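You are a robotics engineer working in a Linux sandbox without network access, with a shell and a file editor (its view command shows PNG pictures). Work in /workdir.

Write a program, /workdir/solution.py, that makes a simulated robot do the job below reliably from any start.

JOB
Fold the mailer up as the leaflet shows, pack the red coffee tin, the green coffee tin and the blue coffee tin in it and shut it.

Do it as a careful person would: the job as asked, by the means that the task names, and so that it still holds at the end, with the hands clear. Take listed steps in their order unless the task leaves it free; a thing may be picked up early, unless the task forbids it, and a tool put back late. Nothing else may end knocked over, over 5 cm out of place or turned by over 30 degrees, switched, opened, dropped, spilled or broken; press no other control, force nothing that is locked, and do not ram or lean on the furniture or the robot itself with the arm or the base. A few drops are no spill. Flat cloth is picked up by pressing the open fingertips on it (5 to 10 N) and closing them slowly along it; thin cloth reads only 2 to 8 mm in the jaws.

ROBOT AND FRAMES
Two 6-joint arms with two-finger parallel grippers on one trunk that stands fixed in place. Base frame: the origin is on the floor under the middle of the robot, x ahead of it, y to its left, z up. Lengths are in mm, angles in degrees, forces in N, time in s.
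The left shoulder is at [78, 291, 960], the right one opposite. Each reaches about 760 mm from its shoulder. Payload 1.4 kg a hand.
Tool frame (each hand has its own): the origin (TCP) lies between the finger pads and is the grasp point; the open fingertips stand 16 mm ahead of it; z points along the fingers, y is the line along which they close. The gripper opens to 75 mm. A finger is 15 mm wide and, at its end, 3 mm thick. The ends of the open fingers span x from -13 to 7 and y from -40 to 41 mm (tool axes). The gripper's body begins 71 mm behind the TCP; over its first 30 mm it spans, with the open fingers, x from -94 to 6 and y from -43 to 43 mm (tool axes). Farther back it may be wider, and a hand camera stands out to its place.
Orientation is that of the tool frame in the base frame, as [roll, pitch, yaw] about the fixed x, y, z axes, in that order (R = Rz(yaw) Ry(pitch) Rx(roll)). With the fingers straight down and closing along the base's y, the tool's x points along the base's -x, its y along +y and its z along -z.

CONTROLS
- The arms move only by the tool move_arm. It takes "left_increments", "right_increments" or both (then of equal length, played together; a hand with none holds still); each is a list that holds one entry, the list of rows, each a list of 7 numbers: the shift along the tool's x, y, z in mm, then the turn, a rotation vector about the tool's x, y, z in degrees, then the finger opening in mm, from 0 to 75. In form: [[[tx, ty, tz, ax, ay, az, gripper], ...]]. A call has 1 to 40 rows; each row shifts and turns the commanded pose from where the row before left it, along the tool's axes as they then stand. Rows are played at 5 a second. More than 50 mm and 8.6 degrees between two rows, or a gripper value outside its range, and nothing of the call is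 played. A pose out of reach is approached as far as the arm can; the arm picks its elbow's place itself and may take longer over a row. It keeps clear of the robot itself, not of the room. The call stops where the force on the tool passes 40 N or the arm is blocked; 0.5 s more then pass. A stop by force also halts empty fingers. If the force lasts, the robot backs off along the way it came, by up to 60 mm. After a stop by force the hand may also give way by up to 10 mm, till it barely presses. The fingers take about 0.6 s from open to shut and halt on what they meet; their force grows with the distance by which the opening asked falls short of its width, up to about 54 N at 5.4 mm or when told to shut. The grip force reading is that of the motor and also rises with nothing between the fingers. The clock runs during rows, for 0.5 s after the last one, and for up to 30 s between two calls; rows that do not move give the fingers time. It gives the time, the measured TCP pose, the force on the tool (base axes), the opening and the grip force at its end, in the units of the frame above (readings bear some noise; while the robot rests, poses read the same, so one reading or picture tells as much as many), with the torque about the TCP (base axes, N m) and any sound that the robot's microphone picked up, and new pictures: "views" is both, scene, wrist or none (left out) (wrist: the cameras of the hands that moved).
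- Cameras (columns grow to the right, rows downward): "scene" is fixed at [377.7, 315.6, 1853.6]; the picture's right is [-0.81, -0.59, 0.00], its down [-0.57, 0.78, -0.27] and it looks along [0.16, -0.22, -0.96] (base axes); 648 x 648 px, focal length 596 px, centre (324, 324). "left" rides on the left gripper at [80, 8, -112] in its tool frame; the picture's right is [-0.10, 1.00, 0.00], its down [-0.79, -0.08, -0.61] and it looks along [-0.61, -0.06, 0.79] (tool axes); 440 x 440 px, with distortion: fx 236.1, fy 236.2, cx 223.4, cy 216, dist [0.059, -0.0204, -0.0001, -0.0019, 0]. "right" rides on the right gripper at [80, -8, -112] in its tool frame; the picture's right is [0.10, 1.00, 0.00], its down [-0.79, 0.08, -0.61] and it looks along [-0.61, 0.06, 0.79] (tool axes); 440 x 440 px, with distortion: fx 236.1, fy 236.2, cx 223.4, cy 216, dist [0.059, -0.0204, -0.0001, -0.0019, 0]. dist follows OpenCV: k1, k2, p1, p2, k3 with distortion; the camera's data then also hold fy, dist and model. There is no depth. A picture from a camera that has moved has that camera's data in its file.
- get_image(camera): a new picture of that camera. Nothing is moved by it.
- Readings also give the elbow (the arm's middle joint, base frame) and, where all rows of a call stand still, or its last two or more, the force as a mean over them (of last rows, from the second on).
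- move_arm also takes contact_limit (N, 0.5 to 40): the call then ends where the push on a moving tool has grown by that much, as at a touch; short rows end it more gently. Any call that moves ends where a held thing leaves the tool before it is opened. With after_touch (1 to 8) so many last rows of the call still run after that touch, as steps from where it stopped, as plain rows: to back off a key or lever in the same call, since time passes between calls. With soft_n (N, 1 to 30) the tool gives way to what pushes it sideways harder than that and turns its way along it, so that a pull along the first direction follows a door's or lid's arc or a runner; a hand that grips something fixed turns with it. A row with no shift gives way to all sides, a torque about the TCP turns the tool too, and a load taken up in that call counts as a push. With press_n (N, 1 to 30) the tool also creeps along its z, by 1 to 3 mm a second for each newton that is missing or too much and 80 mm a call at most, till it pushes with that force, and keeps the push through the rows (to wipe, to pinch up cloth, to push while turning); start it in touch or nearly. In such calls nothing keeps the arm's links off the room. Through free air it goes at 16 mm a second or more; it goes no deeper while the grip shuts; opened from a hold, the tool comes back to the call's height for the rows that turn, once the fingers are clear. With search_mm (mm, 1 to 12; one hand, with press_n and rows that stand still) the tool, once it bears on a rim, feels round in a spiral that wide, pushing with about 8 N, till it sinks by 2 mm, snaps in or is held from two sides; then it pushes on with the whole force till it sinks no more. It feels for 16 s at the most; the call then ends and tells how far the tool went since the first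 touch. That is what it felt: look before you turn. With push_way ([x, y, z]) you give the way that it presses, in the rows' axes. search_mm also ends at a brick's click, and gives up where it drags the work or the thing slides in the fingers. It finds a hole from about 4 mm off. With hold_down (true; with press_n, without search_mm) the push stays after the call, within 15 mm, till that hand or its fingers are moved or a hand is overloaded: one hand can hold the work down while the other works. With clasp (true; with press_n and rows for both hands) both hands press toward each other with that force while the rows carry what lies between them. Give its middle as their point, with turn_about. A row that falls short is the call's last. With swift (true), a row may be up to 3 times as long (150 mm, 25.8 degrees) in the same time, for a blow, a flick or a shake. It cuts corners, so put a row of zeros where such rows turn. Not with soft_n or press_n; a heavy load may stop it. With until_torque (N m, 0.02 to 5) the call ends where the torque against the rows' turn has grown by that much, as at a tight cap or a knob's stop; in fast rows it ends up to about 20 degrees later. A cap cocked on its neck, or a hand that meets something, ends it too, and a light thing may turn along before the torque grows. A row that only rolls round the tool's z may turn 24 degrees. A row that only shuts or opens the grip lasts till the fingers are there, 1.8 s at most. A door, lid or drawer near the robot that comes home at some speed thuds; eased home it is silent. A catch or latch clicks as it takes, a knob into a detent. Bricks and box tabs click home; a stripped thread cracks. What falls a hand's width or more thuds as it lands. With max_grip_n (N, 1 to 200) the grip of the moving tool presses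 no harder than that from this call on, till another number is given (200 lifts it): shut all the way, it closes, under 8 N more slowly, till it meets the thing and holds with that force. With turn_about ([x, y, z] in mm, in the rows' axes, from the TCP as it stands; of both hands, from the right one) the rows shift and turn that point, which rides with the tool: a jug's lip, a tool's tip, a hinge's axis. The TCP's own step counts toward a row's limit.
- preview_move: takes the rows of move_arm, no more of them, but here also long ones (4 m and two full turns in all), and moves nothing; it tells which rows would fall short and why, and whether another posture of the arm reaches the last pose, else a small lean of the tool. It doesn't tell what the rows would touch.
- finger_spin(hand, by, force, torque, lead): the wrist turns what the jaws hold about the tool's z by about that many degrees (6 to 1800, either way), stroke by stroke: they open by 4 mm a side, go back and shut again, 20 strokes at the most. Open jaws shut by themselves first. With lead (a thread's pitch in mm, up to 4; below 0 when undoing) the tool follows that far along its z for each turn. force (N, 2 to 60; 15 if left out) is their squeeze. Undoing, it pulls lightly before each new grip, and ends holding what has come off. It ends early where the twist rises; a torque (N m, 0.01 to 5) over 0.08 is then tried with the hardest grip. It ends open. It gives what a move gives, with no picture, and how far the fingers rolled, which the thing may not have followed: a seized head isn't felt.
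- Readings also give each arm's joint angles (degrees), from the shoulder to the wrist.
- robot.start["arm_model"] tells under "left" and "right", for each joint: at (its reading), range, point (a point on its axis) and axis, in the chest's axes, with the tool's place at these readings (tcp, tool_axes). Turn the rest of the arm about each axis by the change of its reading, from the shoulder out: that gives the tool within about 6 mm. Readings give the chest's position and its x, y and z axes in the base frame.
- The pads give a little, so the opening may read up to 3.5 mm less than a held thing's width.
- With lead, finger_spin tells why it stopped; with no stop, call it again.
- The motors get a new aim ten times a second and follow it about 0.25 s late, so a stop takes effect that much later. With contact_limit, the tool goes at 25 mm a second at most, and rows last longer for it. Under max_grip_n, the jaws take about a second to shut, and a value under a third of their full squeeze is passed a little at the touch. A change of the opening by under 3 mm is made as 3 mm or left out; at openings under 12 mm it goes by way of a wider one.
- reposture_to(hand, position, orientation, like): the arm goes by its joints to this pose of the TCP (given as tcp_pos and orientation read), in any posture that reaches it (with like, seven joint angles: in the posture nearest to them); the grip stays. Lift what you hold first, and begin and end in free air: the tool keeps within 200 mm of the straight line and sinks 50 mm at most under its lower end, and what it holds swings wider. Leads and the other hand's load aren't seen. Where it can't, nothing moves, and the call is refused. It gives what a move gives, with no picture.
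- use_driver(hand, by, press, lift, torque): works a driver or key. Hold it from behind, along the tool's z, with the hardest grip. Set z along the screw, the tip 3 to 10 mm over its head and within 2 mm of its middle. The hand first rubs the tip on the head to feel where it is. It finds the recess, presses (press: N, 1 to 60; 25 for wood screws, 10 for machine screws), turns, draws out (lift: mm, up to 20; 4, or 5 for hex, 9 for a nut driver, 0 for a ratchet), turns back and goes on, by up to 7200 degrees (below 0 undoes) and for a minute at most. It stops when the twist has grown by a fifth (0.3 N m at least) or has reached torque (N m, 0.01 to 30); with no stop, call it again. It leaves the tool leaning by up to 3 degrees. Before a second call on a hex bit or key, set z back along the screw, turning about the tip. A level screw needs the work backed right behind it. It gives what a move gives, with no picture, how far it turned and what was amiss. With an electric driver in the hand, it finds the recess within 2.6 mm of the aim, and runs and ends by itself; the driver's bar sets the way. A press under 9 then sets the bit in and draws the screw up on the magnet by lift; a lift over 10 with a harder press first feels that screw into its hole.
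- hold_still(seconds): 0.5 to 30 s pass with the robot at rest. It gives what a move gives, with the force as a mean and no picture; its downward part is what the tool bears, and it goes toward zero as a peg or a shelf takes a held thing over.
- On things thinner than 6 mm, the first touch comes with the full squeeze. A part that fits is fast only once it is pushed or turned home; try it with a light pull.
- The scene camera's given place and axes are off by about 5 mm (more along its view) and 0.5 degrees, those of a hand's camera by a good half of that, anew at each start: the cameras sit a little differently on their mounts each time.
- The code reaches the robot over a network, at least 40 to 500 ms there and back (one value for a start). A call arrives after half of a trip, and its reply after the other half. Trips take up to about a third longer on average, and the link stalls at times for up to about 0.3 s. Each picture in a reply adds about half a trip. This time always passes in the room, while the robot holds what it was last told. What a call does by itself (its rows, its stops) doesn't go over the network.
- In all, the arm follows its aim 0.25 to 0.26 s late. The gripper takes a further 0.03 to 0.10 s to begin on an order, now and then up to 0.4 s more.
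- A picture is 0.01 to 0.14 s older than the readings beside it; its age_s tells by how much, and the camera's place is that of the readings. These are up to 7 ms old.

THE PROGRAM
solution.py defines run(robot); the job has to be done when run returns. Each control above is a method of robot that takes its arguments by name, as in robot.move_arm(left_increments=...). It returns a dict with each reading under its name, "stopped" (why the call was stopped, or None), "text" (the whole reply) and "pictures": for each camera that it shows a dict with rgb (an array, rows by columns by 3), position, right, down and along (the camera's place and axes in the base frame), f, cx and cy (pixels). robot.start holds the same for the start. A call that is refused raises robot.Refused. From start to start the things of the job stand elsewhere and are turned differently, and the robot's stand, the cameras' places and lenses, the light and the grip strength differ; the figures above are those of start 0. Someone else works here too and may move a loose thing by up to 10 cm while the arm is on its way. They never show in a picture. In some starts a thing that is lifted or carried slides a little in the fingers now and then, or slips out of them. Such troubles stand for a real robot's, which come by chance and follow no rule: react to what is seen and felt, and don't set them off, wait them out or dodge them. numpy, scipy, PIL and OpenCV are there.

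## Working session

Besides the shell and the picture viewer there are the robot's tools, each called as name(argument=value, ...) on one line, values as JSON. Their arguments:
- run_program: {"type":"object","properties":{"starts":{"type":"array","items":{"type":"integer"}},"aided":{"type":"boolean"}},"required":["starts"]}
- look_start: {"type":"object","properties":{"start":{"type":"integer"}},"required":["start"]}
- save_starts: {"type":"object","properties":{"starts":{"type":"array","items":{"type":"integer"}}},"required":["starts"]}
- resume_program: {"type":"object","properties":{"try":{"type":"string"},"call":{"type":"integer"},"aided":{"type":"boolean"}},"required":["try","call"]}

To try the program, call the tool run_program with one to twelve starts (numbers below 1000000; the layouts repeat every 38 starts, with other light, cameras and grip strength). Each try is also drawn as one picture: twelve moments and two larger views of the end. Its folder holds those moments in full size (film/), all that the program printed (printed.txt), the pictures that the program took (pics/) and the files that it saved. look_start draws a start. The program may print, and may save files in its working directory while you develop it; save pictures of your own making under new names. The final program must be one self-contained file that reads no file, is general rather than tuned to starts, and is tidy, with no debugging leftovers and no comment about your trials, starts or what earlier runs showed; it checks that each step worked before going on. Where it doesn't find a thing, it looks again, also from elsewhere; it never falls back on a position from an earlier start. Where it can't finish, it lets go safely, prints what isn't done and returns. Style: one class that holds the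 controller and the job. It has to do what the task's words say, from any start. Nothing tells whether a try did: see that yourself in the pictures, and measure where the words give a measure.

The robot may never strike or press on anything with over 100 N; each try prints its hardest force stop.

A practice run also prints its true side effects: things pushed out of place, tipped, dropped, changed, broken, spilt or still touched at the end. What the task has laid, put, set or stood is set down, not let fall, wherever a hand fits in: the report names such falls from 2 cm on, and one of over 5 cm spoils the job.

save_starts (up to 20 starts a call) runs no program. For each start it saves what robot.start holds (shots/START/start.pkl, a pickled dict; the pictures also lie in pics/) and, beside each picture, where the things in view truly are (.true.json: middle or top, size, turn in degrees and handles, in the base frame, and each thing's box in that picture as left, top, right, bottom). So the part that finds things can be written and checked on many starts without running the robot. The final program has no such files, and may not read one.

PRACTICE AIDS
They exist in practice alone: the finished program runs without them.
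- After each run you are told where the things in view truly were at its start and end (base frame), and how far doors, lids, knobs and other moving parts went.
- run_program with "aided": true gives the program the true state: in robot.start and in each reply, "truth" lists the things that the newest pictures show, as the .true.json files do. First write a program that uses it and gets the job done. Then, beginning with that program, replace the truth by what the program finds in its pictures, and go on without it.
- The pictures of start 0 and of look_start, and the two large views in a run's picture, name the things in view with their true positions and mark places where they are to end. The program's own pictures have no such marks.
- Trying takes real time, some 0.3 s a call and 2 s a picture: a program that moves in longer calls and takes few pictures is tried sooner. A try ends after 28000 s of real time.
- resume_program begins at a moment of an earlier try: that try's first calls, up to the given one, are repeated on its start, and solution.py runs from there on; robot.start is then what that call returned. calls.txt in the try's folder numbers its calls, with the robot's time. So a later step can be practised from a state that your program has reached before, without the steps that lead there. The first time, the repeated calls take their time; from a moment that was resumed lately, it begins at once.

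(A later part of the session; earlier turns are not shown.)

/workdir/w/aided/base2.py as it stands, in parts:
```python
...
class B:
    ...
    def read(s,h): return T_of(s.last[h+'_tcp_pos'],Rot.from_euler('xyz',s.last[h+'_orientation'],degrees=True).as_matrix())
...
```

```bash
cd /workdir && wc -l p/*.py && cp -r p w/p_bak12 && python3 w/build.py retries=8 watch=crease_top,roll_side,push_wing_back,hold_front,shut_lid,fold_wing,fold_tuck,lift_edge && python3 -c "import ast;ast.parse(open('solution.py').read())" && wc -l solution.py && cat w/build.py
```

```text
   197 p/a_geometry.py
   249 p/b_vision.py
   159 p/c_things.py
   137 p/d_arms.py
   281 p/e_control.py
   332 p/f_look.py
   665 p/g_steps.py
  2020 total
2133 solution.py
"""build.py [final] [until=..] [watch=a,b] [shots=1] [resume=try@call]"""
import sys,glob,pickle
o=dict(a.split('=') for a in sys.argv[1:] if '=' in a)
src=''.join(open(f).read() for f in sorted(glob.glob('/workdir/p/[a-g]_*.py')))
if 'final' not in sys.argv:
    res=None
    if 'resume' in o:
        t,c=o['resume'].split('@'); res=pickle.load(open(glob.glob(f'/workdir/runs/{t}*/states.pkl')[0],'rb'))[int(c)]
    src+=f"\nRESUME={res!r}\nUNTIL={o.get('until')!r}\nWATCH={o.get('watch','').split(',')!r}\nRETRIES={int(o.get('retries',99))}\nSHOTS={int(o.get('shots',1))}\n"+open('/workdir/w/devtail.py').read()
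compile(src,'solution.py','exec'); open('/workdir/solution.py','w').write(src)
```

```bash
cd /workdir && cat p/a_geometry.py p/b_vision.py
```

```text
"""Fold a roll-end mailer, pack three coffee tins in it and shut it.

Lengths are in mm and angles in degrees. The mailer's frame lies on the table under the
middle of its floor, with x to its right, y toward the lid and z up.
"""
import re
from collections import Counter, namedtuple
from copy import copy
from functools import cache, partial

import cv2
import numpy as np
from numpy.linalg import inv, norm
from scipy import ndimage
from scipy.optimize import least_squares
from scipy.spatial.transform import Rotation

HANDS = ('left', 'right')
SIDE = {'left': -1, 'right': 1}
OTHER = {'left': 'right', 'right': 'left'}
X, Y, Z = np.eye(3)
TABLE = 740.0


# ---------------------------------------------------------------- poses

def sin(a):
    return np.sin(np.radians(a))


def cos(a):
    return np.cos(np.radians(a))


def unit(v):
    v = np.asarray(v, float)
    return v / np.maximum(norm(v, axis=-1, keepdims=True), 1e-9)


def dot(a, b):
    return (a * b).sum(-1)


def rot(axis, angle):
    return cv2.Rodrigues(unit(axis) * np.radians(angle))[0]


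def axes(z, x):
    """The orientation with this z axis and an x axis as near to x as can be."""
    z = unit(z)
    x = unit(x - z * dot(x, z))
    return np.column_stack([x, np.cross(z, x), z])


def pose(p=(0, 0, 0), R=np.eye(3)):
    T = np.eye(4)
    T[:3, :3], T[:3, 3] = R, p
    return T


def shift(x, y, z):
    return pose([x, y, z])


def motion(six):
    """The pose of a shift and a rotation vector."""
    return pose(six[:3], rot(six[3:], norm(six[3:])))


def twist(T):
    """The shift and the rotation vector of a pose."""
    return np.r_[T[:3, 3], Rotation.from_matrix(T[:3, :3]).as_rotvec(degrees=True)]


def about(p, axis, angle):
    R = rot(axis, angle)
    return pose(p - R @ p, R)


def carry(T, points):
    return np.asarray(points, float) @ T[:3, :3].T + T[:3, 3]


def on_table(x, y, yaw):
    return pose([x, y, TABLE], rot(Z, yaw))


def angle_of(y, x):
    return np.degrees(np.arctan2(y, x))


def place_of(T):
    return np.array([T[0, 3], T[1, 3], angle_of(T[1, 0], T[0, 0])])


def outside(polygon, points):
    """About how far points lie outside a convex polygon; below 0 inside it."""
    normals = unit(np.roll(polygon, -1, 0) - polygon)[:, ::-1] * [1, -1]
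    normals *= np.sign(dot(polygon - polygon.mean(0), normals))[:, None]
    return (points @ normals.T - dot(polygon, normals)).max(-1)


# ---------------------------------------------------------------- the mailer

Panel = namedtuple('Panel', 'parent hinge out outline')
HALF_CARD = 1.5


def make_panels():
    """The blank: each panel with the one it hangs on, its crease and its flat outline."""
    panels = {}

    def add(name, parent, hinge, out, outline):
        outline = np.array([[*p, HALF_CARD] for p in outline])
        if np.cross(outline[1] - outline[0], outline[2] - outline[1])[2] < 0:
            outline = outline[::-1]
        panels[name] = Panel(parent, np.array([*hinge, HALF_CARD]), np.array([*out, 0.]), outline)

    def band(half, a, b):
        return [(-half, a), (half, a), (half, b), (-half, b)]

    add('floor', None, (0, 0), (0, 0), band(108.3, -66.5, 66.5))
    add('front', 'floor', (0, -66.5), (0, -1), band(105, -128.7, -66.5))
    add('back', 'floor', (0, 66.5), (0, 1), band(105, 66.5, 129.5))
    add('lid', 'back', (0, 129.5), (0, 1), band(97.2, 129.5, 256.5))
    edge = [(92, 256.5), (92, 295), (86, 308), (73, 313.5)]
    add('tuck', 'lid', (0, 256.5), (0, 1), edge + [(-x, y) for x, y in edge[::-1]])
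    for hand, s in SIDE.items():
        def add_side(name, parent, outline, f=1):
            add(f'{hand} {name}', parent, (s * outline[0][0], 0), (s, 0),
                [(s * x, f * y) for x, y in outline])

        ear = [(105, 69), (166, 69), (166, 112), (143, 124.5), (105, 127)]
        add_side('front ear', 'front', ear, -1)
        add_side('back ear', 'back', ear)
        add_side('wall', 'floor', [(108.3, -66), (171.4, -66), (171.4, 66), (108.3, 66)])
        add_side('top', f'{hand} wall', [(171.4, -62.5), (178.2, -62.5), (178.2, 62.5), (171.4, 62.5)])
        add_side('inner', f'{hand} top', [(178.2, -62.5), (238, -60), (238, 60), (178.2, 62.5)])
        add_side('wing', 'lid', [(97.2, 130.5), (112, 137), (130, 153), (143, 172), (150, 188),
                                 (150, 232), (97.2, 251)])
    return panels


PANELS = make_panels()
NAMES = list(PANELS)


def panel_frames(fold):
    """Where each panel is taken by the angles of the creases."""
    frames = {'floor': np.eye(4)}
    for name, p in list(PANELS.items())[1:]:
        frames[name] = frames[p.parent]
        if fold.get(name):
            frames[name] = frames[name] @ about(p.hinge, [p.out[1], -p.out[0], 0], fold[name])
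    return np.array(list(frames.values()))


def make_marks(step=10):
    """Points on the cut edges, creases and slots: place, way out, panel, panel beyond, is cut."""
    lines = []
    for name, p in PANELS.items():
        for a, b in zip(p.outline, np.roll(p.outline, -1, 0)):
            out = np.cross(unit(b - a), Z)
            joined = [k for k, c in PANELS.items() if name in (k, c.parent) and c.parent
                      and abs(dot(c.out, out)) > .99 and abs(dot(a - c.hinge, c.out)) < .1]
            if not joined:
                lines.append((a, b, out, name, name, True))
            elif joined == [name]:
                lines.append((a, b, out, name, p.parent, False))
    for s in (-1, 1):
        for f in (-1, 1):
            a, b = np.array([[s * 101.3, f * y, HALF_CARD] for y in (24, 47)])
            lines.append((a, b, X, 'floor', 'floor', False))
    marks = [(a + (b - a) * (i + .5) / n, out, NAMES.index(own), NAMES.index(beyond), cut)
             for a, b, out, own, beyond, cut in lines if norm(b - a) > 14
             for n in [round(norm(b - a) / step)] for i in range(n)]
    return [np.array(column) for column in zip(*marks)]


MARK_AT, MARK_OUT, MARK_PANEL, MARK_BEYOND, MARK_CUT = make_marks()
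OUTLINES = np.array([np.resize(p.outline, (8, 3)) for p in PANELS.values()])
OUTWARD = np.array([np.resize(np.cross(unit(np.roll(p.outline, -1, 0) - p.outline), Z), (8, 3))
                    for p in PANELS.values()])


def card_distance(fold, points):
    """The least distance between points and the mailer folded thus."""
    frames = panel_frames(fold)
    p = (points - frames[:, None, :3, 3]) @ frames[:, :3, :3]
    beside = (p @ OUTWARD.transpose(0, 2, 1) - dot(OUTLINES, OUTWARD)[:, None]).max(2)
    return np.hypot(np.maximum(beside, 0), p[..., 2] - HALF_CARD).min() - HALF_CARD


def mark_points(frames, index=slice(None)):
    T = frames[MARK_PANEL[index]]
    return dot(T[:, :3, :3], MARK_AT[index, None]) + T[:, :3, 3]


# ---------------------------------------------------------------- seeing the mailer

STEP, RIM, LINE = range(3)   # any sharp change; flat card against wood; a thin dark line
Edges = namedtuple('Edges', 'index at lift along out kind')


def camera_pose(picture):
    u, _, v = np.linalg.svd(np.column_stack([picture['right'], picture['down'], picture['along']]))
    return pose(picture['position'], u @ v)


def project(picture, camera, points):
    c = (points - camera[:3, 3]) @ camera[:3, :3]
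    x, y = (np.clip(c[..., i] / np.maximum(c[..., 2], 1), -1.5, 1.5) for i in (0, 1))
    if 'dist' in picture:
        k1, k2, p1, p2, k3 = picture['dist']
        r = np.minimum(x * x + y * y, 2)
        g = 1 + r * (k1 + r * (k2 + r * k3))
        x, y = x * g + 2 * p1 * x * y + p2 * (r + 2 * x * x), y * g + p1 * (r + 2 * y * y) + 2 * p2 * x * y
    return np.stack([picture['f'] * x + picture['cx'] - .5,
                     picture.get('fy', picture['f']) * y + picture['cy'] - .5], -1)


def sample(image, pixels):
    q = pixels.reshape(len(pixels), -1, 2).astype(np.float32)
    return cv2.remap(image, q, None, cv2.INTER_LINEAR).reshape(*pixels.shape[:-1], -1)


def with_layers(picture):
    """Adds log brightness, log red over blue, and a mask of what is brown as wood and card are."""
    rgb = cv2.GaussianBlur(picture['rgb'].astype(np.float32), (0, 0), .6) + 4
    light, tint = np.log(rgb.sum(2)), np.log(rgb[..., 0] / rgb[..., 2])
    brown = (cv2.GaussianBlur(tint, (0, 0), 1.2) > .25) & (rgb.sum(2) > 90)
    brown = cv2.morphologyEx(brown.astype(np.uint8), cv2.MORPH_CLOSE, np.ones((7, 7), np.uint8))
    brown = cv2.erode(brown, np.ones((5, 5), np.uint8), borderValue=0)
    return dict(picture, layers=np.dstack([light, tint, brown.astype(np.float32)]))


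def card_before(frames, eye, points):
    """How far before each point the eye's ray meets each panel; -inf where it misses."""
    R, origin = frames[:, :3, :3], frames[:, None, :3, 3]
    e, p = (eye - origin) @ R, (points - origin) @ R
    t = (HALF_CARD - e[..., 2]) / (p[..., 2] - e[..., 2] + 1e-9)
    hit = e + t[..., None] * (p - e)
    inside = (hit @ OUTWARD.transpose(0, 2, 1) < dot(OUTLINES, OUTWARD)[:, None] + .5).all(2)
    return np.where(inside & (t > 0), (1 - t) * norm(points - eye, axis=1), -np.inf)


def visible_edges(fold, eye):
    """The marks that an eye sees of the mailer folded thus, and what each should look like."""
    frames = panel_frames(fold)
    at = mark_points(frames)
    out = dot(frames[MARK_PANEL, :3, :3], MARK_OUT[:, None])
    face, beyond = frames[MARK_PANEL, :3, 2], frames[MARK_BEYOND, :3, 2]
    along, sight = np.cross(face, out), unit(eye - at)
    seen = (card_before(frames, eye, at).max(0) < 2) & (abs(dot(along, sight)) < .85)
    past = card_before(frames, eye, at + 4 * out)
    slit = MARK_CUT & (abs(past) < 1).any(0)
    rim = MARK_CUT & np.isinf(past).all(0) & (face[:, 2] > .995) & (at[:, 2] < 15)
    crease = ~MARK_CUT & (dot(face, beyond) > cos(30))
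    face, beyond = (n * np.sign(dot(n, sight))[:, None] for n in (face, beyond))
    lift = HALF_CARD * (face + beyond) / np.maximum(1 + dot(face, beyond), 1)[:, None]
    lift[MARK_CUT & ~rim & ~slit & (dot(out, sight) > 0)] = 0
    lift[slit] += HALF_CARD * out[slit]
    for hand in HANDS:
        for name, way in (('top', 1), ('inner', -1)):   # these two creases show as one band
            twin = crease & (MARK_PANEL == NAMES.index(f'{hand} {name}'))
            lift[twin] -= 3.4 * way * out[twin]
    kind = np.select([slit | crease, rim], [LINE, RIM], STEP)
    return Edges(np.nonzero(seen)[0], *(a[seen] for a in (at, lift, along, out, kind)))


def edge_answers(picture, camera, edges, reach):
    """How well each mark is matched at offsets across it (NaN where it is covered).

    Also gives the offsets, the marks' pixels, and the pixels per mm across them.
    """
    at = edges.at + edges.lift
    pixel = project(picture, camera, at)
    along = project(picture, camera, at + edges.along) - pixel
    across = unit(along[:, ::-1] * [1, -1])
    across *= np.where(dot(project(picture, camera, at + edges.out) - pixel, across) < 0, -1, 1)[:, None]
    across *= picture['f'] / np.maximum((at - camera[:3, 3]) @ camera[:3, 2], 50)[:, None]
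    offsets = np.arange(-reach - 8, reach + 8.1, .5)
    grid = (pixel[:, None, None] + across[:, None, None] * offsets[:, None, None]
            + along[:, None, None] * np.linspace(-4, 4, 7)[:, None])
    light, tint, brown = np.moveaxis(sample(picture['layers'], grid).mean(2), -1, 0)
    smooth = ndimage.gaussian_filter1d
    rim = smooth(tint, 3, order=1) * 62
    step = np.sqrt(smooth((smooth(light, 2, order=1) * 30) ** 2 + (rim * .6) ** 2, 3))
    line = smooth(light, 4, order=2) * 420
    answer = np.choose(edges.kind[:, None], [step, rim, line])
    answer[ndimage.minimum_filter1d(brown, 17) < .99] = np.nan
    return answer[:, 16:-16], offsets[16:-16], pixel, across


def evidence(picture, camera, fold, slack=1.5):
    """How much the picture speaks for the mailer folded thus, and how many marks it could show.

    Marks that fall on the same line in the picture share one vote.
    """
    edges = visible_edges(fold, camera[:3, 3])
    answer, _, pixel, across = edge_answers(picture, camera, edges, slack)
    votes, scale = 2 * np.clip(answer.max(1), 0, 1) - .6, norm(across, axis=1)[:, None]
    way = unit(across)
    off, on = (abs(v @ pixel.T - dot(v, pixel)[:, None]) / scale for v in (way, way[:, ::-1] * [1, -1]))
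    i, j = np.nonzero((off < 10) & (on < 10))
    overlap = np.exp(-.5 * (off[i, j] / (2 + slack)) ** 2) * (1 - on[i, j] / 10) * dot(way[i], way[j]) ** 2
    return np.nansum(votes / np.bincount(i, overlap)), max(np.isfinite(votes).sum(), .7 * len(votes))


def search_place(picture, camera, fold, reach, turns, cell=2.):
    """The shift and turn along the table that best lay the mailer's low edges on the picture."""
    eye, r = camera[:3, 3], int(reach / cell)
    middle = r + int(380 / cell)
    ticks = np.arange(-middle, middle + 1) * cell
    plane = np.stack(np.broadcast_arrays(ticks, ticks[:, None], 3.), -1)
    light, tint, brown = np.moveaxis(sample(picture['layers'], project(picture, camera, plane)), -1, 0)
    brown = ndimage.minimum_filter(brown, 5) > .99

    def slope(layer, *order):
        return ndimage.gaussian_filter(layer, 2.4 / cell, order=order) / cell ** sum(order)

    tx, ty, lx, ly = slope(tint, 0, 1), slope(tint, 1, 0), slope(light, 0, 1), slope(light, 1, 0)
    lxx, lxy, lyy = slope(light, 0, 2), slope(light, 1, 1), slope(light, 2, 0)
    maps = {}

    def answers(kind, sector):
        if (kind, sector) not in maps:
            c, s = cos(sector * 22.5), sin(sector * 22.5)
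            rim = (c * tx + s * ty) * 45
            a = (np.hypot((c * lx + s * ly) * 22, rim * .6) if kind == STEP else
                 rim if kind == RIM else np.maximum((c * c * lxx + 2 * c * s * lxy + s * s * lyy) * 150, 0))
            a = np.where(brown, np.clip(a, -1, 1) - .25 * (kind != RIM), 0).astype(np.float32)
            maps[kind, sector] = cv2.GaussianBlur(a, (0, 0), 1)
        return maps[kind, sector]

    def onto_plane(points):
        return (eye + (points - eye) * (eye[2] - 3) / (eye[2] - points[:, 2:]))[:, :2]

    edges = visible_edges(fold, eye)
    low = edges.at[:, 2] < 80
    best = (-np.inf,)
    for turn in turns:
        at, along, out = (a[low] @ rot(Z, turn).T for a in (edges.at + edges.lift, edges.along, edges.out))
        spot = onto_plane(at)
        across = (onto_plane(at + along) - spot)[:, ::-1] * [1, -1]
        across *= np.where(dot(across, out[:, :2]) < 0, -1, 1)[:, None]
        sectors = np.round(np.degrees(np.arctan2(across[:, 1], across[:, 0])) / 22.5).astype(int) % 16
        cells = np.clip(np.round(spot / cell).astype(int) + middle, r, 2 * middle - r)
        total = sum(answers(k, s)[j - r:j + r + 1, i - r:i + r + 1]
                    for k, s, (i, j) in zip(edges.kind[low], sectors, cells))
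        j, i = np.unravel_index(total.argmax(), total.shape)
        best = max(best, (total[j, i], (i - r) * cell, (j - r) * cell, turn))
    return pose([best[1], best[2], 0], rot(Z, best[3]))


def fit_edges(picture, model, spread, start=None, reaches=(10, 7, 5, 3, 3)):
    """Fits the numbers x of model(x) -> (camera, fold) to the picture; spread is their prior.

    Gives them with their covariance and the count of marks that agree.
    """
    x = np.zeros(len(spread)) if start is None else np.array(start, float)
    prior = np.diag(1. / np.square(spread))
    weight, agree = prior, 0
    for reach in reaches:
        camera, fold = model(x)
        edges = visible_edges(fold, camera[:3, 3])
        answer, offsets, pixel, across = edge_answers(picture, camera, edges, reach)
        answer = np.nan_to_num(answer)
        rows = np.arange(len(answer))
        peak = np.clip(((np.clip(answer, 0, 1.5) + .05 * answer) * np.exp(-.5 * (offsets / reach) ** 2)).argmax(1),
                       1, len(offsets) - 2)
        a, b, c = (answer[rows, peak + k] for k in (-1, 0, 1))
        found = offsets[peak] + .5 * np.clip(.5 * (a - c) / np.minimum(a - 2 * b + c, -1e-6), -2, 2)
        trust = np.clip(b, 0, 1) ** 2 * (b > .3) * (abs(found) < reach - .5)
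        gap = found * norm(across, axis=1)

        def moved(dx):
            camera, fold = model(x + dx)
            points = mark_points(panel_frames(fold), edges.index) + edges.lift
            return dot(project(picture, camera, points) - pixel, unit(across))

        J = np.array([moved(dx) / .01 for dx in np.eye(len(x)) * .01]).T
        dx, scale = np.zeros(len(x)), max(.7, reach / 4)
        for _ in range(8):
            w = trust / (1 + ((gap - J @ dx) / scale) ** 2)
            weight = J.T * w @ J + prior
            dx = np.linalg.solve(weight, J.T * w @ gap - prior @ x)
        x, agree = x + dx, int(((abs(gap - J @ dx) < 1) & (trust > 0)).sum())
    return x, inv(weight), agree


def fit_camera(picture, camera, spread):
    """The camera's true pose over the flat blank, from a near guess."""
    x, covariance, agree = fit_edges(picture, lambda x: (camera @ motion(x), {}), spread)
    return camera @ motion(x), covariance, agree


def search_creases(picture, camera, fold, doubt):
    """Tries each doubtful crease through its angles, from the floor outward."""
    fold, expected = dict(fold), fold
    for name in NAMES:
        if doubt.get(name, 0) > 4:
            span = 4 * doubt[name]
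            step = 1.5 if name in ('back', 'lid') else 3
            angles = np.unique(np.clip(expected[name] + np.arange(-span, span + .1, step), -70, 140))
            scores = [evidence(picture, camera, {**fold, name: a}, 3)[0] - ((a - expected[name]) / doubt[name]) ** 2 for a in angles]
            fold[name] = angles[np.argmax(scores)]
    return fold


def find_ear(picture, camera, fold, ear):
    """The contrast along the whole upper edge of an ear, and the angle near square at which it is greatest."""
    edge = np.array([(x, np.interp(x, [105, 143, 166], [127, 124.5, 112]), HALF_CARD) for x in range(112, 163, 4)])
    edge[:, :2] *= np.sign(PANELS[ear].outline[0, :2])
    patches = edge[:, None] + [(x, 0, z) for x in range(-2, 3) for z in range(-6, 7)]

    def contrast(angle):
        points = carry(panel_frames({**fold, ear: angle})[NAMES.index(ear)], patches)
        return np.percentile(np.ptp(sample(picture['layers'], project(picture, camera, points))[..., 0], axis=1), 10)

    return max((contrast(angle), angle) for angle in range(72, 101, 4))


def fit_mailer(picture, camera, place, fold, doubt, reach):
    """The mailer's place and creases, from a guess and the doubt about each crease.

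    Also gives the share of the marks that agree, and the sum of their votes.
    """
    names = list(doubt)
    place = place @ search_place(picture, inv(place) @ camera, fold, reach, np.arange(-reach / 6, reach / 6 + 1, 2))

    def model(x):
        return (inv(place @ pose([x[0], x[1], 0], rot(Z, x[2]))) @ camera,
                {**fold, **{k: fold[k] + a for k, a in zip(names, x[3:])}})

    spread = np.r_[10, 10, 3, [doubt[k] for k in names]]
    x = np.zeros(len(spread))
    for reaches in ((7, 5), (5, 4, 3, 3)):
        view, guess = model(x)
        guess = search_creases(picture, view, guess, doubt)
        x[3:] = [guess[k] - fold[k] for k in names]
        x, _, agree = fit_edges(picture, model, spread, x, reaches)
    view, found = model(x)
    score, shown = evidence(picture, view, found)
    return camera @ inv(view), found, agree / shown, score
```

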